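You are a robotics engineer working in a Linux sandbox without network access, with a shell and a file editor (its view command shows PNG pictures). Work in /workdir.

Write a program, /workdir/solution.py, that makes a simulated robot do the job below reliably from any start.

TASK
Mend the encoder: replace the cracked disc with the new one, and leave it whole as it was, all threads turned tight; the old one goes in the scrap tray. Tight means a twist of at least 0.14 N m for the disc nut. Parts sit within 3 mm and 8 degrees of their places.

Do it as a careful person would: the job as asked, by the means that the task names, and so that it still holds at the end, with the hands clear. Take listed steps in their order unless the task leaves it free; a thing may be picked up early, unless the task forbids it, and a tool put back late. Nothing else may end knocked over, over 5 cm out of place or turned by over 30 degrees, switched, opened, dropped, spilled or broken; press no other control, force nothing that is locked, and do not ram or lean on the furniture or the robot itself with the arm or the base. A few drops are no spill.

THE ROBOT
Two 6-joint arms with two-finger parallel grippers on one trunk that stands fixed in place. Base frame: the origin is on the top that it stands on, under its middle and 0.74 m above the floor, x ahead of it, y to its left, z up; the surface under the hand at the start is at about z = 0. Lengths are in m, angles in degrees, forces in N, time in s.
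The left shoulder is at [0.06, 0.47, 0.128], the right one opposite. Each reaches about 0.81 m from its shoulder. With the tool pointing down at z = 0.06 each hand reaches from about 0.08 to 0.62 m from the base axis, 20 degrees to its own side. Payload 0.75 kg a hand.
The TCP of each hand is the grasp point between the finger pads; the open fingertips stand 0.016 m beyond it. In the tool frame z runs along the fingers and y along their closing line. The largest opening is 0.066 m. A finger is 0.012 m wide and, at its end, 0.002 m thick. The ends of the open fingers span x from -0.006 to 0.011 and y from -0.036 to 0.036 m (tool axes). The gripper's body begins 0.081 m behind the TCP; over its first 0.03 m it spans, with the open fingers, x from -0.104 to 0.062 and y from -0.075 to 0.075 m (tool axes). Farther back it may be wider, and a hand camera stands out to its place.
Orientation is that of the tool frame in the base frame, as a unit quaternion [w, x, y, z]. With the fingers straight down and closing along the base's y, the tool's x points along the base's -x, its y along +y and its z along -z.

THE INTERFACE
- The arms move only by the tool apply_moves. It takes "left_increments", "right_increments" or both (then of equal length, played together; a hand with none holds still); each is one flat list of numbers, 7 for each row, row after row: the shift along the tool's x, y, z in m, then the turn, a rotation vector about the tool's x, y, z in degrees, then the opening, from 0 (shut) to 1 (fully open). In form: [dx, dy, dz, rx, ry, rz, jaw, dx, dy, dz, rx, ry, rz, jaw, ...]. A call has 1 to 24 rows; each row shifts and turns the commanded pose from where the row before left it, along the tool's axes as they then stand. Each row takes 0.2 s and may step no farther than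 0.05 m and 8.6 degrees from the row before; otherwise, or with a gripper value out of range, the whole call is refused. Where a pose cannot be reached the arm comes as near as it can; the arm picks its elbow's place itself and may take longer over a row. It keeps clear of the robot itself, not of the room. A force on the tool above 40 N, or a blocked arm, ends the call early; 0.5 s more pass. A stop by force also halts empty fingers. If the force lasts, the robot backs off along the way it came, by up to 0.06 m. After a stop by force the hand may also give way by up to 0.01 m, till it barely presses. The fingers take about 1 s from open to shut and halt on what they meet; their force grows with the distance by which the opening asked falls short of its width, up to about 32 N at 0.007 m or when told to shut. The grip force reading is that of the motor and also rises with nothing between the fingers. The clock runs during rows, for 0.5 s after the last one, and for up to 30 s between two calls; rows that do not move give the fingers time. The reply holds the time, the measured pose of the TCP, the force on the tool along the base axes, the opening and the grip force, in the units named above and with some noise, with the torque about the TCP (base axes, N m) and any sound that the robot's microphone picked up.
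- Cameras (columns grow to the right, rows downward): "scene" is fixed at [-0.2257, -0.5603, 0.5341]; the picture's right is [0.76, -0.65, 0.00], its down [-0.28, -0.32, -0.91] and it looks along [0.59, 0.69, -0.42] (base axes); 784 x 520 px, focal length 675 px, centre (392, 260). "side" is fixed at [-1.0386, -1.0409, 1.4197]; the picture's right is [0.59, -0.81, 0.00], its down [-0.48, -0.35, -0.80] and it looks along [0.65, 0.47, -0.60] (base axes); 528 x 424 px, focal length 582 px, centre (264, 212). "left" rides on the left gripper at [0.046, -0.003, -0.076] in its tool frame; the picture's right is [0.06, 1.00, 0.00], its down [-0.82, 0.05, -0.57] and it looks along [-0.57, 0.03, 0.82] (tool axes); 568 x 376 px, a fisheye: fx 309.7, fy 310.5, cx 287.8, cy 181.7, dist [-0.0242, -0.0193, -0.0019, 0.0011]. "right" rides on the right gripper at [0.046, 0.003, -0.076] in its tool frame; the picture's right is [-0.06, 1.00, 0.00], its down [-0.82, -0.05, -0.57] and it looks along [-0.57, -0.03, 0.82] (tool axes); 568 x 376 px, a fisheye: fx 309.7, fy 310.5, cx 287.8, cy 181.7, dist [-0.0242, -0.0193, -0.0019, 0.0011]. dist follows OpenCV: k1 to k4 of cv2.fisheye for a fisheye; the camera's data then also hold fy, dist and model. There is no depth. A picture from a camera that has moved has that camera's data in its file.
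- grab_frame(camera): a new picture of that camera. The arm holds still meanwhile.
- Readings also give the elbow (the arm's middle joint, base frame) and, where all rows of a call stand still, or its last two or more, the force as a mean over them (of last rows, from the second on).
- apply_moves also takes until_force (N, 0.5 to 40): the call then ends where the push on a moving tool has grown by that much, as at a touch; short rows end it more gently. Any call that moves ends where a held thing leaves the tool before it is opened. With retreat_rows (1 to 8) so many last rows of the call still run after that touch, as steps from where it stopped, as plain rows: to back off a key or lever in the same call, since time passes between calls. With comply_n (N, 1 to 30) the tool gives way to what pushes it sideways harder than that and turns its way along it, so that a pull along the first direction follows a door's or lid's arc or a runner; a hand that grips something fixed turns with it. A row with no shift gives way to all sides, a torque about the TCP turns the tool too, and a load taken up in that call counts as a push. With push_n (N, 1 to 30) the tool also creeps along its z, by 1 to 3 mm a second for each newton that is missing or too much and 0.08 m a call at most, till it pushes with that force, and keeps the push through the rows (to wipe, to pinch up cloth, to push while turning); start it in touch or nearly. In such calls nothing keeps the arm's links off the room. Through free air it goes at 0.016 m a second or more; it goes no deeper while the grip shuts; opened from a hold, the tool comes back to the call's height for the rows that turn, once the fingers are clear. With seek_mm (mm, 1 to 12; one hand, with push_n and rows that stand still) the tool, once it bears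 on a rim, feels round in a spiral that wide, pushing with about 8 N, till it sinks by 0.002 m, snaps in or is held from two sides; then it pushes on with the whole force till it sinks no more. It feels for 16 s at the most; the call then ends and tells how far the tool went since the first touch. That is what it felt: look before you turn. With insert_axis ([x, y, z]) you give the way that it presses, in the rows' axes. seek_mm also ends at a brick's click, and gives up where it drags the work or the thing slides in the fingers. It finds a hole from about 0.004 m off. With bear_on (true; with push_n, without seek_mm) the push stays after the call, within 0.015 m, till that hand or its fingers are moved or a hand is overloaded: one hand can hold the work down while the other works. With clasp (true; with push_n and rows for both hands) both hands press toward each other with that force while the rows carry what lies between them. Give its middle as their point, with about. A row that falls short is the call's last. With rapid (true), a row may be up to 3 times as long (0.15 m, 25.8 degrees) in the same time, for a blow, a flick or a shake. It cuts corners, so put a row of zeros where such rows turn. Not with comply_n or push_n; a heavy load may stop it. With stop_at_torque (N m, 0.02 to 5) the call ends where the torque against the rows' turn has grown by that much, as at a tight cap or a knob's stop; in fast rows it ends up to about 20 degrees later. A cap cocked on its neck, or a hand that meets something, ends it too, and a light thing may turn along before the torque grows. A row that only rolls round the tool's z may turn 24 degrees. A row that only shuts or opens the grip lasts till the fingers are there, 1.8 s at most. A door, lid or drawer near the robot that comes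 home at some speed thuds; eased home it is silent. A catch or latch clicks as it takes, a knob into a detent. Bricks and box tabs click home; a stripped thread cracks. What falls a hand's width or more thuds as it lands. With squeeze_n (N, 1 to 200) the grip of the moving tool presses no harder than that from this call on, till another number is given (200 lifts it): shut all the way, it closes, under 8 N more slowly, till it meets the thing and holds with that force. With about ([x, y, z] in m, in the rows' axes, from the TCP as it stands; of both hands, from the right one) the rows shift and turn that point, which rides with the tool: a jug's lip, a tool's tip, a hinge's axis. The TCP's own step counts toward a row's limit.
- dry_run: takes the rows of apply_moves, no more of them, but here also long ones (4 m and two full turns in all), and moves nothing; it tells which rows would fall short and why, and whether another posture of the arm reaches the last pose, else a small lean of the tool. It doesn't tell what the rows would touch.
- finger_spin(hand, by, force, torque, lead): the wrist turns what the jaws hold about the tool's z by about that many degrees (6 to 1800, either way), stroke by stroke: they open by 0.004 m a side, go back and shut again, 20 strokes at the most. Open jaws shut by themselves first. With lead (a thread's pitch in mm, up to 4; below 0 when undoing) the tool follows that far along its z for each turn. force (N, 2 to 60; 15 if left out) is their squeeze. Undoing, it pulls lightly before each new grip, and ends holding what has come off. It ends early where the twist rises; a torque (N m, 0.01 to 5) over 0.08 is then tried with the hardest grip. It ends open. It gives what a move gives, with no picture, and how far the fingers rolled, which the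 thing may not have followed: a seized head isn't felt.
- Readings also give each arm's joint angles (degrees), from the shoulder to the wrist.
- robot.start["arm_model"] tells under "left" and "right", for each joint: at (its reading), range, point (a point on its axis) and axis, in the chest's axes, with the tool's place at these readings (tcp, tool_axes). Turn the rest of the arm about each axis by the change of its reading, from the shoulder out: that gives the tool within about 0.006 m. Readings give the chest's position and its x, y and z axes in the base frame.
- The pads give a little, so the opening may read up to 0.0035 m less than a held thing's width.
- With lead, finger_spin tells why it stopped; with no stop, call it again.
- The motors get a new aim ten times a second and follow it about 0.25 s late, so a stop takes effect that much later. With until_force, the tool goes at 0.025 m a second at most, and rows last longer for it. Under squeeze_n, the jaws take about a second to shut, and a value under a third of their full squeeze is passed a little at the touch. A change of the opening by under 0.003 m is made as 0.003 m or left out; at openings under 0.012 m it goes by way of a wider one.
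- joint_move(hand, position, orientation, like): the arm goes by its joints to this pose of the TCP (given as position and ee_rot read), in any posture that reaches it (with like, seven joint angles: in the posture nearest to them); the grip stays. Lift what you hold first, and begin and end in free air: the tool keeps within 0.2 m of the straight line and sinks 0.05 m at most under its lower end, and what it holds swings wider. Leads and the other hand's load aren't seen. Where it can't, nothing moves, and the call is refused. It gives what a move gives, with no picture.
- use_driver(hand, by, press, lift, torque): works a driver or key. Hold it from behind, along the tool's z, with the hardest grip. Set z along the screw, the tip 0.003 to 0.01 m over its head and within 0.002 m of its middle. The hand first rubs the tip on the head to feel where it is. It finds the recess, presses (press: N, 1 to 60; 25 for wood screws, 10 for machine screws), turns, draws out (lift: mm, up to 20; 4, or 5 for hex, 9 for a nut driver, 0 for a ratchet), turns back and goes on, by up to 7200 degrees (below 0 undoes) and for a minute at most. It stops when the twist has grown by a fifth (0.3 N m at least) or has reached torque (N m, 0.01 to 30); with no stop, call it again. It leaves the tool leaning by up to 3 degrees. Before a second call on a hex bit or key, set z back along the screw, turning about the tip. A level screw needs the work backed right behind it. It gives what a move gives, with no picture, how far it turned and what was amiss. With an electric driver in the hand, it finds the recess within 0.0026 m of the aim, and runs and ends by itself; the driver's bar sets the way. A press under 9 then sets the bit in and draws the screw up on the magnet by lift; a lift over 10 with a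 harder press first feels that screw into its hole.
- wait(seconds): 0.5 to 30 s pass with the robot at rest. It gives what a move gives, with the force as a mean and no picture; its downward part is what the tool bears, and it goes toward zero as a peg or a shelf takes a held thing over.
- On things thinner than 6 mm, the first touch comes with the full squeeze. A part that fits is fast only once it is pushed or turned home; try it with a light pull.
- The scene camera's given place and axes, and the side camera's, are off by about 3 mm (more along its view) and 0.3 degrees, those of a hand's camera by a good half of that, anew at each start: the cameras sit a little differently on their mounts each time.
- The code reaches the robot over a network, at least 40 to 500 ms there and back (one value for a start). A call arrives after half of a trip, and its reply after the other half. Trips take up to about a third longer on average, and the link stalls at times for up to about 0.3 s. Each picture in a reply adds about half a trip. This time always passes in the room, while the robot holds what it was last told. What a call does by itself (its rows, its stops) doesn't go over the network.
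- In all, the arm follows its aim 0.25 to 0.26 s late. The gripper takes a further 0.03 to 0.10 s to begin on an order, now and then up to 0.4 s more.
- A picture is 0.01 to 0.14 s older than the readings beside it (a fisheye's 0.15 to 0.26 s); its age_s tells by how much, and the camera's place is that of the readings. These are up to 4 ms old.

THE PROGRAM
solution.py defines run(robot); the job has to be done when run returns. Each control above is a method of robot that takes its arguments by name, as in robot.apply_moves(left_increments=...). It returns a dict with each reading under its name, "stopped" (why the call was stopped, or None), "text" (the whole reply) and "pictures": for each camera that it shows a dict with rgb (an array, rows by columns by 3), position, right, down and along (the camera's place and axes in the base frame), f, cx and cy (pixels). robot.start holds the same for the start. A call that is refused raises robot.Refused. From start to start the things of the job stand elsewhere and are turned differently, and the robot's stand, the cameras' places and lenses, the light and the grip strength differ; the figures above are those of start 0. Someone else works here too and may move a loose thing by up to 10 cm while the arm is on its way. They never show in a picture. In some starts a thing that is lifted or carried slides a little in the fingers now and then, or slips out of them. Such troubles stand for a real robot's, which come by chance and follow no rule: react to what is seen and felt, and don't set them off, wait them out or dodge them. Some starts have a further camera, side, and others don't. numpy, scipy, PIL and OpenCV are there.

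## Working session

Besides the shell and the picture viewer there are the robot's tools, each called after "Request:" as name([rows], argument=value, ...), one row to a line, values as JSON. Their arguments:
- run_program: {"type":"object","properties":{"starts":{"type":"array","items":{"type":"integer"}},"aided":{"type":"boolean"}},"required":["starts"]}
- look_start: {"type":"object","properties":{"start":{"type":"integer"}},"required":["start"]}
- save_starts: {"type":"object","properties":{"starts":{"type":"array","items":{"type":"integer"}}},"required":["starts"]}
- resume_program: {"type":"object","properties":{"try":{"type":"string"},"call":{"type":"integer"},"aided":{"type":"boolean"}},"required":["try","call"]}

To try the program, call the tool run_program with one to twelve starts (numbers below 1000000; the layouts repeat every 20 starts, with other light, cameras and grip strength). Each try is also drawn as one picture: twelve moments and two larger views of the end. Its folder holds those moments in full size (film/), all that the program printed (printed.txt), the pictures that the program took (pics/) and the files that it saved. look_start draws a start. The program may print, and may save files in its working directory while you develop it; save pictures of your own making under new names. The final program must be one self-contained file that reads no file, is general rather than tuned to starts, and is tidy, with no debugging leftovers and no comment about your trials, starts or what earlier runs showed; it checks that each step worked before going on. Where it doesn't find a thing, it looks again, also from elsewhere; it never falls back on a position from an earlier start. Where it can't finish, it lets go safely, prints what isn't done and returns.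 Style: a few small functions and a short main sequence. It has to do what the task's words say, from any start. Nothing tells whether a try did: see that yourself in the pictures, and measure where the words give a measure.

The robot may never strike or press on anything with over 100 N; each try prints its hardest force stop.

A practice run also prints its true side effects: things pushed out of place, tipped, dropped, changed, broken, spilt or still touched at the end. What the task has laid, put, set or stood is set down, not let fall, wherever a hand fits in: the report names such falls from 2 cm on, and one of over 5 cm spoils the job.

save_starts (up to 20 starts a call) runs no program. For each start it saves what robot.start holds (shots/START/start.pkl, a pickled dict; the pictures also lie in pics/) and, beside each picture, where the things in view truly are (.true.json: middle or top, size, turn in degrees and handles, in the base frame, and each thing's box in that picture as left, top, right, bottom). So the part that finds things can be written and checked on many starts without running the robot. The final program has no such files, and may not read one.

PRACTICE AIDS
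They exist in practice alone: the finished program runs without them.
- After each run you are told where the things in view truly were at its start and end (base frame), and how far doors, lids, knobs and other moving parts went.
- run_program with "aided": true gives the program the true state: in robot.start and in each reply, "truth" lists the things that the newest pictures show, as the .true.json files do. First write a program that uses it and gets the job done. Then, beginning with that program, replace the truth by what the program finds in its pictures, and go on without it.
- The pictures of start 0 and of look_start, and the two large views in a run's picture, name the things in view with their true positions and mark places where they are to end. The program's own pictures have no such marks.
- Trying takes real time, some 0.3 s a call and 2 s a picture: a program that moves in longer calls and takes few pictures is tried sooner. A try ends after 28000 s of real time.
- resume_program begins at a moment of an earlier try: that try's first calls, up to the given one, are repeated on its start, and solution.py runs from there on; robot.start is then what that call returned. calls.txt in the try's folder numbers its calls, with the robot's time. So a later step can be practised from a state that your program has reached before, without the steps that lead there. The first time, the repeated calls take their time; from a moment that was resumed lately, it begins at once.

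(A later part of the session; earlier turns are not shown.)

```bash
cd /workdir; sed -n '700,985p' solution.py
```

```text
def blue_patches(view):
    """The size and the middle of each patch that may be the fitted cover."""
    *tints, seen = view.from_above(0.135)
    count, labels = cv2.connectedComponents((seen & (is_blue(*tints) > 0.5)).astype(np.uint8))
    patches = [MAP[labels == k] for k in range(1, count)]
    return [(len(cells), cells.mean(axis=0)) for cells in patches if len(cells) * CELL ** 2 > 0.001]


def fit_servo(view, guesses, cover_on):
    """The servo's pose near one of some expected ones, or None if the picture bears none out."""
    marks, angles = servo_marks(cover_on), range(-8, 9, 2)
    tilts = np.array([about(moved(guesses[0], SERVO_PIVOT), np.r_[0, 0, 0, a, b, 0]) for a in angles for b in angles])
    found = sorted((search(view, marks[:2], guess, tilts, 3) for guess in guesses), key=lambda pair: -pair[1])
    frames = [guesses[0]] + [frame for frame, _ in found[:2]]
    fits = [fit(view, marks, frame, SERVO_SPREAD, (8, 5, 3), SERVO_PIVOT) for frame in frames]
    frame, agree = fit(view, marks, max(fits, key=lambda pair: sum(pair[1]))[0], SERVO_SPREAD, (3, 2), SERVO_PIVOT)
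    return frame if agree[0] > 0.75 and max(agree[1:3]) > 0.7 else None


def find_servo(view, guess):
    """The pose of a covered servo that stands about here and is turned in any way, or None."""
    top = servo_marks(True)[3:]
    frame, _ = search(view, top, pose(guess), shifts(0.04, 0.004), 4)
    frame, _ = fit(view, top, frame, [0.01] * 3 + [0] * 3, (10, 6, 3))
    return fit_servo(view, [frame @ pose(turn=(0, 0, yaw)) for yaw in range(-90, 90, 5)], True)


def sight(view, part, behind):
    """The places where a view shows something of this part's size and tint lying on the bench or in a tray."""
    *tints, seen = view.from_above(part.height / 2, behind)
    beyond = np.hypot(*np.mgrid[-45:46, -45:46]) * CELL - part.radius
    inner, outer = np.float32(beyond < 0), np.float32((beyond > 0.006) & (beyond < 0.016 + part.height / 4))

    def total(layer, kernel):
        return cv2.filter2D(np.float32(layer * seen), -1, kernel, borderType=cv2.BORDER_CONSTANT)

    tint = part.tint(*tints)
    score = (total(tint, inner) / (total(1, inner) + 1)
             - total(np.maximum(tint, 1 - is_ground(*tints)), outer) / (total(1, outer) + 1))
    score *= (total(1, inner) > 0.6 * inner.sum()) & (total(1, outer) > 0.3 * outer.sum())
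    peaks = (score > 0.55) & (score == cv2.dilate(score, np.ones((21, 21))))
    return MAP[peaks][np.argsort(-score[peaks])]


def measure(view, part, frame, spread, reach=0.008, lower=0.003):
    """A part's pose near an expected one, or None if the picture doesn't bear it out."""
    frame, _ = search(view, part.marks, frame, shifts(reach, 0.001, np.arange(-lower, 0.004, 0.003)))
    frame, agree = fit(view, part.marks, frame, spread, (4, 3, 2), (0, 0, part.height / 2))
    return frame if agree[0] > 0.7 or np.mean(agree) > 0.8 else None


def spot(view, part, places):
    """A part's pose at the first of these places where the picture bears it out, or None."""
    frames = (measure(view, part, pose(place), [0.004, 0.004, 0.006, 1, 1, 0]) for place in places)
    return next((frame for frame in frames if frame is not None), None)


class Bench:
    """The two arms, and what their cameras have shown of the bench. The worker is the arm nearer the servo."""

    def __init__(self, robot):
        self.arms = [Arm(robot, 'right'), Arm(robot, 'left')]
        self.cover, self.nut = make_cover(), make_nut()
        self.old, self.new = make_disc('cracked disc', is_copper, True), make_disc('new disc', is_steel, False)
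        self.parts = [self.cover, self.nut, self.old, self.new]
        self.servo = self.worker = self.clearance = None
        self.bare, self.red, self.barred = np.zeros((3, *MAP.shape[:2]), bool)

    def use(self, arm):
        """Makes room for an arm."""
        for other in self.arms:
            if other is not arm:
                other.rest()
        return arm

    def peer(self, arm, place):
        """A picture from over a place, and the joint angles that go with it. A hand with a load stays low."""
        self.use(arm).travel(upright((*place[:2], SAFE_HEIGHT if arm.held else 0.27)), **ROUGHLY)
        return arm.picture(), arm.joints

    def survey(self):
        """Finds the servo with each hand, and learns where the bench is clear."""
        views = []
        for arm in self.arms:
            shots = [self.peer(arm, (x, y * arm.side)) for x, y in FIRST_LOOKS]
            arm.calibrate(shots)
            further = [(x, y * arm.side) for x, y in FURTHER_LOOKS]
            while not self.first_fix(arm, shots):
                if not further:
                    raise Trouble('the servo was not found')
                shots.append(self.peer(arm, further.pop(0)))
            views += [arm.view(*shot) for shot in shots]
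        self.draw_maps(views)
        self.worker = self.nearest(self.servo[:3, 3])
        self.hunt(self.new, views)

    def first_fix(self, arm, shots):
        """Sets an arm's bias by the servo, if a shot shows it. The first arm to see it fixes its place."""
        views = [(arm.view(*shot), shot[1]) for shot in shots]
        patches = [(size, guess, *view) for view in views for size, guess in blue_patches(view[0])]
        for _, guess, view, joints in sorted(patches, key=lambda patch: -patch[0]):
            seen = find_servo(view, guess)
            if seen is None:
                continue
            if self.servo is None:
                level = about(view.tool[:3, 3], np.r_[0, 0, 0, np.degrees(np.cross(seen[:3, 2], [0, 0, 1]))]) @ seen
                self.servo = pose(level[:3, 3] * [1, 1, 0], turn_of(level) * [0, 0, 1])
            if seen[:3, 0] @ self.servo[:3, 0] < 0:
                seen = seen @ pose(turn=(0, 0, 180))
            arm.anchor(view, joints, seen, self.servo)
            return True
        return False

    def draw_maps(self, views):
        """Maps the bare bench, the red tray, and how far each cell is from what the gripper's body could meet."""
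        taken = np.zeros_like(self.bare)
        for view in views:
            *tints, seen = view.from_above(0, self.servo_bodies())
            self.bare |= seen & (is_bench(*tints) > 0.5)
            self.red |= seen & (is_red(*tints) > 0.5)
            taken |= seen & (is_ground(*tints) < 0.5)
        tall = depth_in(depth_in(~taken) < 0.005) > 0.04
        self.barred = depth_in(~tall) < 0.04
        tall = cv2.dilate(tall.astype(np.uint8), np.ones((1, 41))) > 0
        to_servo, to_trunk = apart(MAP, self.axis(0)) - 0.04, apart(MAP, 0) - 0.05
        self.clearance = np.min([to_servo, to_trunk, depth_in(~tall) - depth_in(tall)], axis=0)

    def nearest(self, place):
        return min(self.arms, key=lambda arm: apart(arm.shoulder, place))

    def room(self, places, yaw, lean=0):
        """How well a hand that is low at these places clears what stands round them."""
        places, turned = np.asarray(places)[..., None, :], upright((0, 0, 0), yaw, lean)
        room = on_map(self.clearance, places + moved(turned, GRIPPER_BODY)).min(axis=-1)
        if not (self.cover.fitted or self.cover.lost):
            beside = apart(places + moved(turned, KNUCKLES), self.cover.place).min(axis=-1) - self.cover.radius
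            room = np.minimum(room, np.where(apart(places, self.cover.place)[..., 0] > self.cover.radius, beside, 1))
        return np.minimum(room, 0.004 if lean else 0.03) - 1e-4 * (abs(yaw) + lean)

    def stance(self, arm, place, leans=(0, 15, 30)):
        """The yaw and the lean that suit a hand best at a place on the bench."""
        def merit(stance):
            tool = upright(np.add(place, [0, 0, 0.02]), *stance)
            return arm.reaches(tool) and abs(arm.wrist_at(tool)) < 150, self.room(place, *stance)

        return max(((yaw, lean) for yaw in range(-180, 180, 15) for lean in leans), key=merit)

    def inspect(self, place, arm=None):
        """Looks at a place from above, and brings the maps up to date there. Gives the view."""
        arm = arm or self.nearest(place)
        view = arm.view(*self.peer(arm, np.add(place, [0.025 if arm.held else -0.02, 0, 0])))
        *tints, seen = view.from_above(0, self.servo_bodies() + arm.load())
        near = seen & (apart(MAP, place) < 0.05)
        self.bare[near] = is_bench(*tints)[near] > 0.5
        self.red[seen] = is_red(*tints)[seen] > 0.5
        return view

    @staticmethod
    def stands(near):
        """Places to look at, from the nearest on."""
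        places = [(x, y, 0) for x in (0, 0.1, 0.2, 0.3) for y in (-0.3, -0.18, -0.06, 0.06, 0.18, 0.3)]
        return [near] + sorted((p for p in places if apart(p, 0) > 0.11), key=lambda p: apart(p, near))

    def free_place(self, arms):
        """A bare place near the servo which these arms reach with ease."""
        depth = depth_in(self.bare & ~self.barred)
        places = MAP[::4, ::4][depth[::4, ::4] > 0.035]
        places = np.array([p for p in places if all(arm.reaches(upright(p + [0, 0, 0.035])) for arm in arms)])
        if not len(places):
            raise Trouble('no place on the bench is free')
        merit = np.max([self.room(places, yaw) for yaw in range(-90, 91, 15)], axis=0)
        merit += np.minimum(on_map(depth, places), 0.06) / 2
        merit -= 0.05 * apart(places, self.axis(0)) + 0.3 * np.maximum(np.abs(places[:, 0] - 0.15) - 0.12, 0)
        for arm in arms:
            merit -= 0.2 * np.maximum(np.abs(apart(places, arm.shoulder) - 0.37) - 0.08, 0)
        for part in self.parts:
            if not part.fitted and not any(arm.held is part for arm in arms):
                merit -= 0.5 * np.maximum(0.08 + part.radius - apart(places, part.place), 0)
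        return places[merit.argmax()]

    def scrap_depth(self):
        """How far each cell lies inside the red tray."""
        red = depth_in(depth_in(~self.red) < 0.012) > 0.012
        tray = np.zeros(red.shape, np.uint8)
        outlines = cv2.findContours(red.astype(np.uint8), cv2.RETR_EXTERNAL, cv2.CHAIN_APPROX_SIMPLE)[0]
        for outline in sorted(outlines, key=cv2.contourArea)[-1:]:
            cv2.fillConvexPoly(tray, cv2.convexHull(outline), 1)
        return depth_in(tray)

    def scrap_place(self, arm=None):
        """The middle of the scrap tray, which is looked for unless enough of it is mapped."""
        reddest = MAP[np.unravel_index(self.scrap_depth().argmax(), self.red.shape)]
        for stand in self.stands(reddest if self.red.any() else self.axis(0)):
            depth = self.scrap_depth()
            if depth.max() > 0.04:
                return MAP[depth > depth.max() - 0.003].mean(axis=0) + [0, 0, 0.004]
            if arm is None or self.nearest(stand) is arm:
                self.inspect(stand, arm)
        raise Trouble('the scrap tray was not found')

    def hunt(self, part, views=()):
        """Looks for a part, first in these views, then where it was last and farther and farther from there."""
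        if part.place is not None and apart(part.place, self.axis(0)) < 0.04 and self.is_on_servo(part):
            return
        for view in chain(views, map(self.inspect, self.stands(self.axis(0) if part.place is None else part.place))):
            places = sight(view, part, self.servo_bodies())
            frame = spot(view, part, [place for place in places if on_map(self.clearance, place[None]) > 0.01])
            if frame is not None:
                part.place, part.lost = frame[:3, 3] * [1, 1, 0], False
                return
        raise Trouble(f'the {part.name} was not found')

    def is_on_servo(self, part):
        """Looks whether a lost part has fallen onto the shaft, and notes its height if so."""
        self.use(self.worker).travel(upright(self.axis(SAFE_HEIGHT)), **ROUGHLY)
        frame = spot(self.worker.look(), part, [self.axis(part.seat), self.axis(part.mouth)])
        if frame is not None and apart(frame[:3, 3], self.axis(0)) < 0.006:
            part.fitted, part.lost, part.level = True, False, np.clip(frame[2, 3], part.seat, part.mouth)
        return part.fitted

    def fix(self, arm):
        """Looks at the servo, if need be from aside, and corrects the arm's bias by it. Gives the view."""
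        stand = arm.tool
        for aside in (0, 0.07, -0.07, 0.1, -0.1):
            if aside:
                arm.travel(upright(self.axis(SAFE_HEIGHT) + [-0.025, aside * arm.side, 0]), **ROUGHLY)
            view = arm.look()
            clear, view.blind = view.blind, view.masked(arm.load(), 5)
            top = servo_marks(self.cover.fitted)[-1 if self.cover.fitted else 0]
            shifted, _ = search(view, [top], self.servo, shifts(0.02, 0.002, (-0.008, 0, 0.008)), 3)
            seen = fit_servo(view, [self.servo, shifted], self.cover.fitted)
            if seen is not None:
                arm.anchor(view, arm.joints, seen, self.servo)
                view.blind = clear
                if aside:
                    arm.travel(stand, speed=0.015)
                return view
        raise Trouble('the servo could not be made out')

    def servo_bodies(self):
        top = drum(0.028, 0.1, 0.146 if self.cover.fitted else 0.125)
        return [moved(self.servo, body) for body in (PLATE, block(0.03, 0.03, 0, 0.1), top)]

    def axis(self, height):
        """The point of the servo's axis at this height."""
        return moved(self.servo, (0, 0, height))


# ---------------------------------------------------------------- handling parts

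def grip_pose(part, place, stance=(0, 0), above=0.0):
    """The tool's pose for gripping a part at a place, with this yaw and lean, or so far short of it."""
    return upright(np.add(place, [0, 0, part.grip - 0.01]), *stance) @ pose((-PAD, 0, -0.01 - above))


def clear_of(part):
    """How far over its grip pose the hand has to be for the fingertips to be clear of a part."""
    return part.height + 0.024 - part.grip


def open_for(arm, part):
    arm.held, opening = None, min(part.width + 0.016, FULL_OPENING)
    if arm.opening != opening:
        arm.jaws(opening)


def grip(arm, part, place, stance=(0, 0), across=0.0012):
    """Lowers the open fingers round a part and shuts them."""
    arm.go(grip_pose(part, place, stance), across, 0.002, speed=0.015)
    in_hand = np.linalg.inv(arm.tool) @ pose(place, (0, 0, arm.yaw))
    arm.jaws(0, squeeze_n=part.squeeze)
    if abs(arm.gap - part.width) > 0.002:
        release(arm, part)
        raise Mishap(f'the fingers missed the {part.name}')
    in_hand[1, 3] = 0
    arm.held, arm.in_hand = part, in_hand


def release(arm, part):
    open_for(arm, part)
    arm.rise(clear_of(part) + 0.015, speed=0.015)


def pick_up(bench, arm, part):
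    """Picks a part up from the bench, looking at it twice on the way down."""
    stance = bench.stance(arm, part.place)
```

```bash
cd /workdir; sed -n '985,1275p' solution.py
```

```text
    stance = bench.stance(arm, part.place)
    open_for(bench.use(arm), part)
    arm.travel(grip_pose(part, part.place, stance, clear_of(part) + 0.06), **ROUGHLY)
    view, part.lost = arm.look(), True
    places = [place for place in sight(view, part, bench.servo_bodies()) if apart(place, part.place) < 0.03]
    frame = spot(view, part, places + [part.place])
    if frame is not None:
        arm.go(grip_pose(part, frame[:3, 3], stance, clear_of(part) + 0.003))
        frame = measure(arm.look(), part, frame, [0.003, 0.003, 0.004, 1, 1, 0], 0.004)
    if frame is None:
        raise Mishap(f'the {part.name} is not where it was')
    part.place = frame[:3, 3]
    grip(arm, part, part.place, stance)
    part.lost = False
    arm.rise(0.03, speed=0.015)


def set_down(bench, arm, choose):
    """Stands the held part at the place that choose gives, once a look has borne the choice out."""
    part, place = arm.held, choose()
    for _ in range(6):
        bench.inspect(place, arm)
        seen, place = place, choose()
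        if apart(seen, place) > 0.025:
            continue
        yaw, _ = bench.stance(arm, place, [0])
        arm.travel(arm.holding_at(place + [0, 0, 0.02], yaw), across=0.004, height=0.005)
        if not arm.stopped:
            arm.settle()
        if arm.underside()[2] < place[2] + 0.018:
            part.place = arm.underside()
            return release(arm, part)
        bench.barred |= apart(MAP, place) < 0.04
        arm.rise(0.05)
    raise Trouble(f'there is nowhere to put the {part.name}')


def put_aside(bench, arm, arms):
    set_down(bench, arm, lambda: bench.free_place(arms))


def grip_fitted(bench, part):
    """Grips a part on the servo, looking at the servo twice on the way down."""
    arm, place = bench.use(bench.worker), bench.axis(part.level)
    open_for(arm, part)
    over = grip_pose(part, place, above=max(clear_of(part), SHAFT_TOP + 0.026 - part.level - part.grip))
    arm.travel(pose((0, 0, 0.015)) @ over, **ROUGHLY)
    bench.fix(arm)
    arm.go(over)
    bench.fix(arm)
    grip(arm, part, place)


def turn_nut(bench, to, **options):
    """One stroke of the wrist, which follows the thread."""
    arm, start = bench.worker, bench.worker.wrist
    arm.roll(to, PITCH, **options)
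    bench.nut.level -= (arm.wrist - start) / 360 * PITCH


def regrip_nut(bench, at):
    """Lets go of the nut and takes it again with the wrist rolled back."""
    arm, nut = bench.worker, bench.nut
    arm.drive(arm.joints, rest=0)
    open_for(arm, nut)
    arm.roll(at)
    grip(arm, nut, bench.axis(nut.level), (arm.yaw, 0), 0.002)


def unscrew(bench):
    """Turns the nut back stroke by stroke until it follows a light pull."""
    arm, nut = bench.worker, bench.nut
    for _ in range(12):
        turn_nut(bench, -ROLL_LIMIT)
        if nut.level > nut.seat + 0.0048 and not arm.is_stopped(-0.004):
            return
        regrip_nut(bench, ROLL_LIMIT)
    raise Trouble('the nut does not come off')


def take_off(bench, part):
    arm = bench.worker
    grip_fitted(bench, part)
    home = arm.wrist
    if part is bench.nut:
        unscrew(bench)
    part.fitted, part.place = False, bench.axis(0)
    arm.rise(SHAFT_TOP + 0.025 - arm.underside()[2], speed=0.008)
    if part is bench.nut:
        arm.roll(home)


def fetch(bench, arm, part):
    """Gets a part well into an arm's fingers, by way of the other arm if this one doesn't reach it."""
    for _ in range(8):
        holder = next((other for other in bench.arms if other.held is part), None)
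        if holder is arm and arm.holds_well():
            return
        if holder:
            put_aside(bench, holder, [holder, arm])
            pick_up(bench, arm, part)
        elif part.fitted:
            take_off(bench, part)
        elif part.lost:
            bench.hunt(part)
        else:
            pick_up(bench, arm if apart(arm.shoulder, part.place) < 0.55 else bench.nearest(part.place), part)
    raise Trouble(f'the {part.name} could not be gripped well')


def line_up(bench, offset):
    """Brings the held part over the shaft, just short of where it meets the servo."""
    arm, part = bench.worker, bench.worker.held
    gripped, height = arm.in_hand, part.mouth + 0.005
    arm.travel(arm.holding_at(bench.axis(SHAFT_TOP + 0.018), 0), across=0.004, height=0.004)
    for _ in range(5):
        view = bench.fix(arm)
        frame = measure(view, part, view.tool @ gripped, [0.003, 0.001, 0.003, 0, 2, 0], 0.004, 0.009)
        if frame is not None:
            arm.in_hand = np.linalg.inv(view.tool) @ frame
        if frame is None or not arm.holds_well():
            put_aside(bench, arm, [arm])
            raise Mishap(f'the {part.name} has moved in the fingers')
        target = arm.holding_at(bench.axis(height) + [offset, 0, 0], 0)
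        if np.all(np.less(arm.miss(target), (0.0009, 0.003, 2.5))):
            break
        arm.go(target, 0.0007, 0.0022, tries=6, speed=0.01)


def put_on(bench, part, is_on):
    """Lowers a part onto the servo, a little to either side in turn, until is_on says that it is on."""
    arm = bench.worker
    fetch(bench, arm, part)
    for offset in (0, 0, 0.0015, -0.0015):
        line_up(bench, offset)
        arm.is_stopped(arm.underside()[2] - part.mouth + 0.005)
        if is_on(bench, part):
            part.fitted = True
            return
        arm.rise(SHAFT_TOP + 0.015 - arm.underside()[2], speed=0.008)
    raise Trouble(f'the {part.name} does not go on')


def slides_home(bench, part):
    """Presses the held part lightly toward its seat, and tells whether it got there."""
    arm = bench.worker
    for press in (arm.settle, arm.wiggle, arm.wiggle):
        press()
        if arm.underside()[2] < part.seat + 0.0035:
            return True
    return False


def takes_thread(bench, nut):
    """Gives the held nut a first turn, and tells whether it then withstands a light pull."""
    arm, home = bench.worker, bench.worker.wrist
    nut.level = SHAFT_TOP - 0.0025
    turn_nut(bench, ROLL_LIMIT, pace=14, stop_at_torque=0.08)
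    if arm.is_stopped(-0.003):
        return True
    arm.rise(0.01)
    arm.roll(home)
    return False


def tighten(arm, idle):
    """Turns on in small steps while the twist rises. Gives the most that it has come to."""
    twists = [0, 0, 0]
    while len(twists) < 20 and arm.wrist < ROLL_LIMIT + 5 and np.mean(twists[-3:]) < 1.35 * TIGHT:
        arm.roll(arm.wrist + 3, pace=1.5)
        twists.append(-arm.twist - idle)
        if len(twists) > 6 and np.mean(twists[-3:]) < 0.04:
            break
    return np.convolve(twists, np.ones(3) / 3, 'valid').max()


# ---------------------------------------------------------------- the job

def park(bench, part):
    fetch(bench, bench.worker, part)
    put_aside(bench, bench.worker, [bench.worker])


def scrap(bench, part):
    """Stands a part in the scrap tray, and checks that it is there."""
    arm = bench.nearest(bench.scrap_place())
    fetch(bench, arm, part)
    set_down(bench, arm, lambda: bench.scrap_place(arm))
    places = sight(bench.inspect(part.place), part, bench.servo_bodies())
    if not np.any(on_map(bench.scrap_depth(), places) > 0.012):
        part.lost = True
        raise Mishap(f'the {part.name} is not seen in the scrap tray')


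def seat(bench, part):
    """Slides a part down onto its seat, and checks that it lies there."""
    arm, home = bench.worker, bench.axis(part.seat)
    if not part.fitted:
        put_on(bench, part, slides_home)
        release(arm, part)
    frame = measure(bench.fix(arm), part, pose(home), [0.003, 0.003, 0.004, 2, 2, 0], 0.003)
    if frame is None or np.linalg.norm(frame[:3, 3] - home) > 0.004 or tilt_of(frame) > 6:
        arm.rise(0.01)
        raise Mishap(f'the {part.name} is not seen on its seat')


def screw_on(bench, nut):
    """Turns the nut down stroke by stroke until its twist, less the wrist's own, says that it is tight."""
    arm = bench.worker
    if nut.fitted:
        grip_fitted(bench, nut)
    else:
        put_on(bench, nut, takes_thread)
    idle = [0.05]
    for _ in range(12):
        regrip_nut(bench, -ROLL_LIMIT)
        turn_nut(bench, ROLL_LIMIT, pace=14, stop_at_torque=0.06)
        if not arm.stopped:
            idle.append(-arm.twist)
        elif tighten(arm, np.median(idle)) > 1.15 * TIGHT:
            arm.drive(arm.joints, rest=0)
            return release(arm, nut)
    raise Trouble('the nut does not get tight')


def snap_on(bench, cover):
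    """Seats the cover and presses on its top until it is heard to snap."""
    arm = bench.worker
    arm.snapped = False
    seat(bench, cover)
    arm.jaws(0.02)
    top = upright(bench.axis(cover.seat + cover.height + TIPS[2])) @ pose((-PAD, 0, 0))
    arm.go(pose((0, 0, 0.006)) @ top)
    arm.settle()
    for force in (16, 22, 28):
        if not arm.snapped:
            arm.hold(10, push_n=force)
    arm.hold(8, push_n=1)
    arm.rise(0.04)
    if not arm.snapped:
        raise Trouble('the cover was not heard to snap')


def attempt(step, *arguments):
    """Does a step, and does it again after a mishap."""
    for tries_left in range(4, -1, -1):
        try:
            return step(*arguments)
        except Mishap as mishap:
            if not tries_left:
                raise
            print(f'Once more, as {mishap}.')


def let_go(bench, arm):
    """Frees a hand: what it holds stays on the servo if it is fitted, and else is put down."""
    with suppress(Trouble):
        if arm.held and not arm.held.fitted:
            put_aside(bench, arm, [arm])
    with suppress(Trouble):
        if arm.held and not arm.held.fitted:
            arm.settle()
    if arm.held:
        release(arm, arm.held)


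def run(robot):
    bench = Bench(robot)
    steps = [('finding the servo and the new disc', Bench.survey),
             ('taking the cover off', park, bench.cover),
             ('taking the nut off', park, bench.nut),
             ('scrapping the cracked disc', scrap, bench.old),
             ('fitting the new disc', seat, bench.new),
             ('tightening the nut', screw_on, bench.nut),
             ('closing the cover', snap_on, bench.cover)]
    try:
        while steps:
            attempt(steps[0][1], bench, *steps[0][2:])
            steps.pop(0)
        print('The encoder is mended.')
    except (Trouble, robot.Refused) as trouble:
        print(f'Stopped, as {trouble}. Not done: ' + ', '.join(step[0] for step in steps) + '.')
    for arm in bench.arms:
        with suppress(robot.Refused):
            let_go(bench, arm)
            arm.rest()
```

Request:
run_program(starts=[904,925,946,967,988,1009,1030,1051,1072,1093,1114,1135])

```text
start 904: the program ran to its end; ended at 558 s after 320 calls; force stops 0; side effects: none; picture: runs/037_start904/film.png
truly, at the start (base frame, m): new disc middle [0.32, -0.241, 0.011], turned -82.0 degrees; encoder cover middle [0.275, -0.02, 0.123], turned -90.0 degrees; scrap top [0.285, 0.21, 0.004], turned -90.0 degrees; scrap tray middle [0.285, 0.21, 0.01], turned -90.0 degrees; spares tray middle [0.32, -0.241, 0.01], turned -82.0 degrees; leaflet middle [0.566, 0.019, 0.133], turned -96.0 degrees
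truly, at the end (base frame, m): new disc middle [0.275, -0.02, 0.12], turned -79.0 degrees; disc nut middle [0.275, -0.02, 0.134], turned -123.0 degrees; encoder cover middle [0.275, -0.02, 0.123], turned -89.0 degrees; cracked disc middle [0.295, 0.217, 0.011], turned -89.0 degrees; scrap top [0.285, 0.21, 0.004], turned -90.0 degrees; spares tray middle [0.32, -0.241, 0.01], turned -82.0 degrees; scrap tray middle [0.285, 0.21, 0.01], turned -90.0 degrees
The encoder is mended.

start 925: the program ran to its end; ended at 682 s after 330 calls; force stops 0; side effects: none; picture: runs/037_start925/film.png
truly, at the start (base frame, m): new disc middle [0.233, -0.268, 0.011], turned -117.0 degrees; encoder cover middle [0.275, -0.07, 0.123], turned -90.0 degrees; scrap top [0.285, 0.16, 0.004], turned -90.0 degrees; scrap tray middle [0.285, 0.16, 0.01], turned -90.0 degrees; spares tray middle [0.233, -0.268, 0.01], turned -117.0 degrees; leaflet middle [0.571, -0.192, 0.133], turned -85.0 degrees
truly, at the end (base frame, m): new disc middle [0.275, -0.07, 0.12], turned -113.0 degrees; disc nut middle [0.275, -0.07, 0.134], turned -122.0 degrees; encoder cover middle [0.275, -0.07, 0.123], turned -89.0 degrees; cracked disc middle [0.29, 0.158, 0.011], turned -97.0 degrees; scrap top [0.285, 0.16, 0.004], turned -90.0 degrees; spares tray middle [0.233, -0.268, 0.01], turned -117.0 degrees; scrap tray middle [0.285, 0.16, 0.01], turned -90.0 degrees; leaflet middle [0.571, -0.192, 0.133], turned -85.0 degrees
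The encoder is mended.

start 946: the program ran to its end; ended at 601 s after 301 calls; force stops 0; side effects: none; picture: runs/037_start946/film.png
truly, at the start (base frame, m): new disc middle [0.165, -0.063, 0.011], turned -68.0 degrees; encoder cover middle [0.275, 0.03, 0.123], turned -90.0 degrees; scrap top [0.285, 0.26, 0.004], turned -90.0 degrees; scrap tray middle [0.285, 0.26, 0.01], turned -90.0 degrees; leaflet middle [0.53, 0.122, 0.133], turned -110.0 degrees
truly, at the end (base frame, m): new disc middle [0.275, 0.03, 0.12], turned -21.0 degrees; encoder cover middle [0.275, 0.03, 0.123], turned -91.0 degrees; cracked disc middle [0.303, 0.268, 0.011], turned -89.0 degrees; scrap top [0.284, 0.264, 0.004], turned -90.0 degrees; scrap tray middle [0.284, 0.264, 0.01], turned -90.0 degrees; leaflet middle [0.53, 0.122, 0.133], turned -110.0 degrees; spares tray middle [0.164, -0.065, 0.01], turned -68.0 degrees
The encoder is mended.

start 967: the program ran to its end; ended at 590 s after 331 calls; force stops 0; side effects: none; picture: runs/037_start967/film.png
truly, at the start (base frame, m): new disc middle [0.165, -0.154, 0.011], turned -113.0 degrees; encoder cover middle [0.275, -0.02, 0.123], turned -90.0 degrees; scrap top [0.285, 0.21, 0.004], turned -90.0 degrees; scrap tray middle [0.285, 0.21, 0.01], turned -90.0 degrees; spares tray middle [0.165, -0.154, 0.01], turned -113.0 degrees; leaflet middle [0.53, -0.055, 0.133], turned -95.0 degrees
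truly, at the end (base frame, m): new disc middle [0.275, -0.02, 0.12], turned -106.0 degrees; disc nut middle [0.275, -0.02, 0.134], turned -119.0 degrees; encoder cover middle [0.275, -0.02, 0.123], turned -94.0 degrees; cracked disc middle [0.296, 0.21, 0.011], turned -104.0 degrees; scrap top [0.284, 0.211, 0.004], turned -90.0 degrees; scrap tray middle [0.284, 0.211, 0.01], turned -90.0 degrees; spares tray middle [0.166, -0.151, 0.01], turned -113.0 degrees; leaflet middle [0.53, -0.055, 0.133], turned -95.0 degrees
The encoder is mended.

start 988: the program ran to its end; ended at 551 s after 333 calls; force stops 0; side effects: none; picture: runs/037_start988/film.png
truly, at the start (base frame, m): new disc middle [0.277, -0.141, 0.011], turned -76.0 degrees; encoder cover middle [0.225, 0.03, 0.123], turned -90.0 degrees; scrap top [0.235, 0.26, 0.004], turned -90.0 degrees; spares tray middle [0.277, -0.141, 0.01], turned -76.0 degrees; leaflet middle [0.503, 0.084, 0.133], turned -79.0 degrees; scrap tray middle [0.235, 0.26, 0.01], turned -90.0 degrees
truly, at the end (base frame, m): new disc middle [0.225, 0.03, 0.12], turned -73.0 degrees; encoder cover middle [0.225, 0.03, 0.123], turned -92.0 degrees; cracked disc middle [0.244, 0.263, 0.011], turned -93.0 degrees; scrap top [0.235, 0.26, 0.004], turned -90.0 degrees; scrap tray middle [0.235, 0.26, 0.01], turned -90.0 degrees; spares tray middle [0.277, -0.143, 0.01], turned -76.0 degrees; leaflet middle [0.503, 0.084, 0.133], turned -79.0 degrees; calculator middle [0.555, 0.5, 0.01], turned -99.0 degrees
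The encoder is mended.

start 1009: the program ran to its end; ended at 519 s after 308 calls; force stops 0; side effects: none; picture: runs/037_start1009/film.png
truly, at the start (base frame, m): new disc middle [0.346, -0.281, 0.011], turned -66.0 degrees; encoder cover middle [0.275, -0.07, 0.123], turned -90.0 degrees; scrap top [0.285, 0.16, 0.004], turned -90.0 degrees; scrap tray middle [0.285, 0.16, 0.01], turned -90.0 degrees; spares tray middle [0.346, -0.281, 0.01], turned -66.0 degrees; leaflet middle [0.581, -0.006, 0.133], turned -90.0 degrees
truly, at the end (base frame, m): new disc middle [0.275, -0.07, 0.12], turned -70.0 degrees; disc nut middle [0.275, -0.07, 0.134], turned -119.0 degrees; encoder cover middle [0.275, -0.07, 0.123], turned -91.0 degrees; cracked disc middle [0.295, 0.163, 0.011], turned -105.0 degrees; scrap top [0.285, 0.16, 0.004], turned -90.0 degrees; spares tray middle [0.347, -0.28, 0.01], turned -66.0 degrees; scrap tray middle [0.285, 0.16, 0.01], turned -90.0 degrees
The encoder is mended.

start 1030: the program ran to its end; ended at 500 s after 279 calls; force stops 0; side effects: none; picture: runs/037_start1030/film.png
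truly, at the start (base frame, m): new disc middle [0.156, -0.011, 0.011], turned -78.0 degrees; encoder cover middle [0.275, 0.08, 0.123], turned -90.0 degrees; scrap top [0.285, 0.31, 0.004], turned -90.0 degrees; scrap tray middle [0.285, 0.31, 0.01], turned -90.0 degrees; calculator middle [0.605, 0.55, 0.01], turned -99.0 degrees
truly, at the end (base frame, m): new disc middle [0.275, 0.08, 0.12], turned -49.0 degrees; encoder cover middle [0.275, 0.08, 0.123], turned -89.0 degrees; cracked disc middle [0.31, 0.317, 0.011], turned -90.0 degrees; scrap top [0.284, 0.314, 0.004], turned -90.0 degrees; scrap tray middle [0.284, 0.314, 0.01], turned -90.0 degrees; spares tray middle [0.156, -0.012, 0.01], turned -78.0 degrees
The encoder is mended.

start 1051: the program ran to its end; ended at 552 s after 304 calls; force stops 0; side effects: none; picture: runs/037_start1051/film.png
truly, at the start (base frame, m): new disc middle [0.007, -0.253, 0.011], turned -53.0 degrees; encoder cover middle [0.125, -0.07, 0.123], turned -90.0 degrees; scrap top [0.135, 0.16, 0.004], turned -90.0 degrees; calculator middle [0.455, 0.4, 0.01], turned -99.0 degrees; insulating tape middle [0.485, -0.57, 0.01], turned -90.0 degrees; leaflet middle [0.419, -0.013, 0.133], turned -83.0 degrees
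truly, at the end (base frame, m): new disc middle [0.125, -0.07, 0.12], turned -54.0 degrees; disc nut middle [0.125, -0.07, 0.134], turned -120.0 degrees; encoder cover middle [0.125, -0.07, 0.123], turned -89.0 degrees; cracked disc middle [0.138, 0.16, 0.011], turned -91.0 degrees; scrap top [0.135, 0.158, 0.004], turned -90.0 degrees; scrap tray middle [0.135, 0.158, 0.01], turned -90.0 degrees; calculator middle [0.455, 0.4, 0.01], turned -99.0 degrees; spares tray middle [0.006, -0.252, 0.01], turned -53.0 degrees; leaflet middle [0.419, -0.013, 0.133], turned -83.0 degrees; insulating tape middle [0.485, -0.57, 0.01], turned -90.0 degrees
The encoder is mended.

start 1072: the program ran to its end; ended at 611 s after 334 calls; force stops 0; side effects: none; picture: runs/037_start1072/film.png
truly, at the start (base frame, m): new disc middle [0.23, -0.189, 0.011], turned -59.0 degrees; encoder cover middle [0.225, -0.02, 0.123], turned -90.0 degrees; scrap top [0.235, 0.21, 0.004], turned -90.0 degrees; spares tray middle [0.23, -0.189, 0.01], turned -59.0 degrees; leaflet middle [0.531, -0.082, 0.133], turned -89.0 degrees; scrap tray middle [0.235, 0.21, 0.01], turned -90.0 degrees
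truly, at the end (base frame, m): new disc middle [0.225, -0.02, 0.12], turned -60.0 degrees; disc nut middle [0.225, -0.02, 0.134], turned -122.0 degrees; encoder cover middle [0.225, -0.02, 0.123], turned -86.0 degrees; cracked disc middle [0.244, 0.214, 0.011], turned -145.0 degrees; scrap top [0.235, 0.21, 0.004], turned -90.0 degrees; scrap tray middle [0.235, 0.21, 0.01], turned -90.0 degrees; spares tray middle [0.23, -0.189, 0.01], turned -59.0 degrees; leaflet middle [0.531, -0.082, 0.133], turned -89.0 degrees; calculator middle [0.555, 0.45, 0.01], turned -99.0 degrees
Once more, as the cracked disc is not where it was.
The encoder is mended.

start 1093: the program ran to its end; ended at 654 s after 322 calls; force stops 0; side effects: none; picture: runs/037_start1093/film.png
truly, at the start (base frame, m): new disc middle [0.178, -0.276, 0.011], turned -80.0 degrees; encoder cover middle [0.275, -0.07, 0.123], turned -90.0 degrees; scrap top [0.285, 0.16, 0.004], turned -90.0 degrees; spares tray middle [0.178, -0.276, 0.01], turned -80.0 degrees; leaflet middle [0.529, -0.107, 0.133], turned -83.0 degrees; calculator middle [0.605, 0.4, 0.01], turned -99.0 degrees; scrap tray middle [0.285, 0.16, 0.01], turned -90.0 degrees
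truly, at the end (base frame, m): new disc middle [0.275, -0.07, 0.12], turned -66.0 degrees; disc nut middle [0.275, -0.07, 0.134], turned -121.0 degrees; encoder cover middle [0.275, -0.07, 0.123], turned -89.0 degrees; cracked disc middle [0.288, 0.159, 0.011], turned -59.0 degrees; scrap top [0.285, 0.159, 0.004], turned -90.0 degrees; spares tray middle [0.179, -0.274, 0.01], turned -80.0 degrees; scrap tray middle [0.285, 0.159, 0.01], turned -90.0 degrees; leaflet middle [0.529, -0.107, 0.133], turned -83.0 degrees
Once more, as the cracked disc is not where it was.
The encoder is mended.

start 1114: the program ran to its end; ended at 563 s after 310 calls; force stops 0; side effects: none; picture: runs/037_start1114/film.png
truly, at the start (base frame, m): new disc middle [0.186, -0.105, 0.011], turned -103.0 degrees; encoder cover middle [0.275, 0.03, 0.123], turned -90.0 degrees; scrap top [0.285, 0.26, 0.004], turned -90.0 degrees; scrap tray middle [0.285, 0.26, 0.01], turned -90.0 degrees; leaflet middle [0.488, -0.099, 0.133], turned -92.0 degrees; spares tray middle [0.186, -0.105, 0.01], turned -103.0 degrees
truly, at the end (base frame, m): new disc middle [0.275, 0.03, 0.12], turned 90.0 degrees; encoder cover middle [0.275, 0.03, 0.123], turned -92.0 degrees; cracked disc middle [0.303, 0.261, 0.011], turned -90.0 degrees; scrap top [0.285, 0.26, 0.004], turned -90.0 degrees; scrap tray middle [0.285, 0.26, 0.01], turned -90.0 degrees; spares tray middle [0.187, -0.103, 0.01], turned -103.0 degrees; leaflet middle [0.488, -0.099, 0.133], turned -92.0 degrees
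The encoder is mended.

start 1135: the program ran to its end; ended at 603 s after 318 calls; force stops 0; side effects: none; picture: runs/037_start1135/film.png
truly, at the start (base frame, m): new disc middle [0.301, -0.236, 0.011], turned -64.0 degrees; encoder cover middle [0.275, -0.07, 0.123], turned -90.0 degrees; scrap top [0.285, 0.16, 0.004], turned -90.0 degrees; spares tray middle [0.301, -0.236, 0.01], turned -64.0 degrees; calculator middle [0.605, 0.4, 0.01], turned -99.0 degrees; leaflet middle [0.581, -0.061, 0.133], turned -79.0 degrees; scrap tray middle [0.285, 0.16, 0.01], turned -90.0 degrees
truly, at the end (base frame, m): new disc middle [0.275, -0.07, 0.12], turned -65.0 degrees; disc nut middle [0.275, -0.07, 0.134], turned -122.0 degrees; encoder cover middle [0.275, -0.07, 0.123], turned -89.0 degrees; cracked disc middle [0.294, 0.167, 0.011], turned -84.0 degrees; scrap top [0.285, 0.16, 0.004], turned -90.0 degrees; spares tray middle [0.301, -0.236, 0.01], turned -64.0 degrees; scrap tray middle [0.285, 0.16, 0.01], turned -90.0 degrees
The encoder is mended.
```

```bash
cd /workdir; wc -l solution.py; ls runs | tail -20; awk 'length>120' solution.py | wc -l; grep -n "open(\|truth\|pickle\|imwrite\|\.save(" solution.py | head
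```

```text
1270 solution.py
036_start736
036_start757
036_start778
036_start799
036_start800
036_start821
036_start842
036_start863
037_start1009
037_start1030
037_start1051
037_start1072
037_start1093
037_start1114
037_start1135
037_start904
037_start925
037_start946
037_start967
037_start988
0
```

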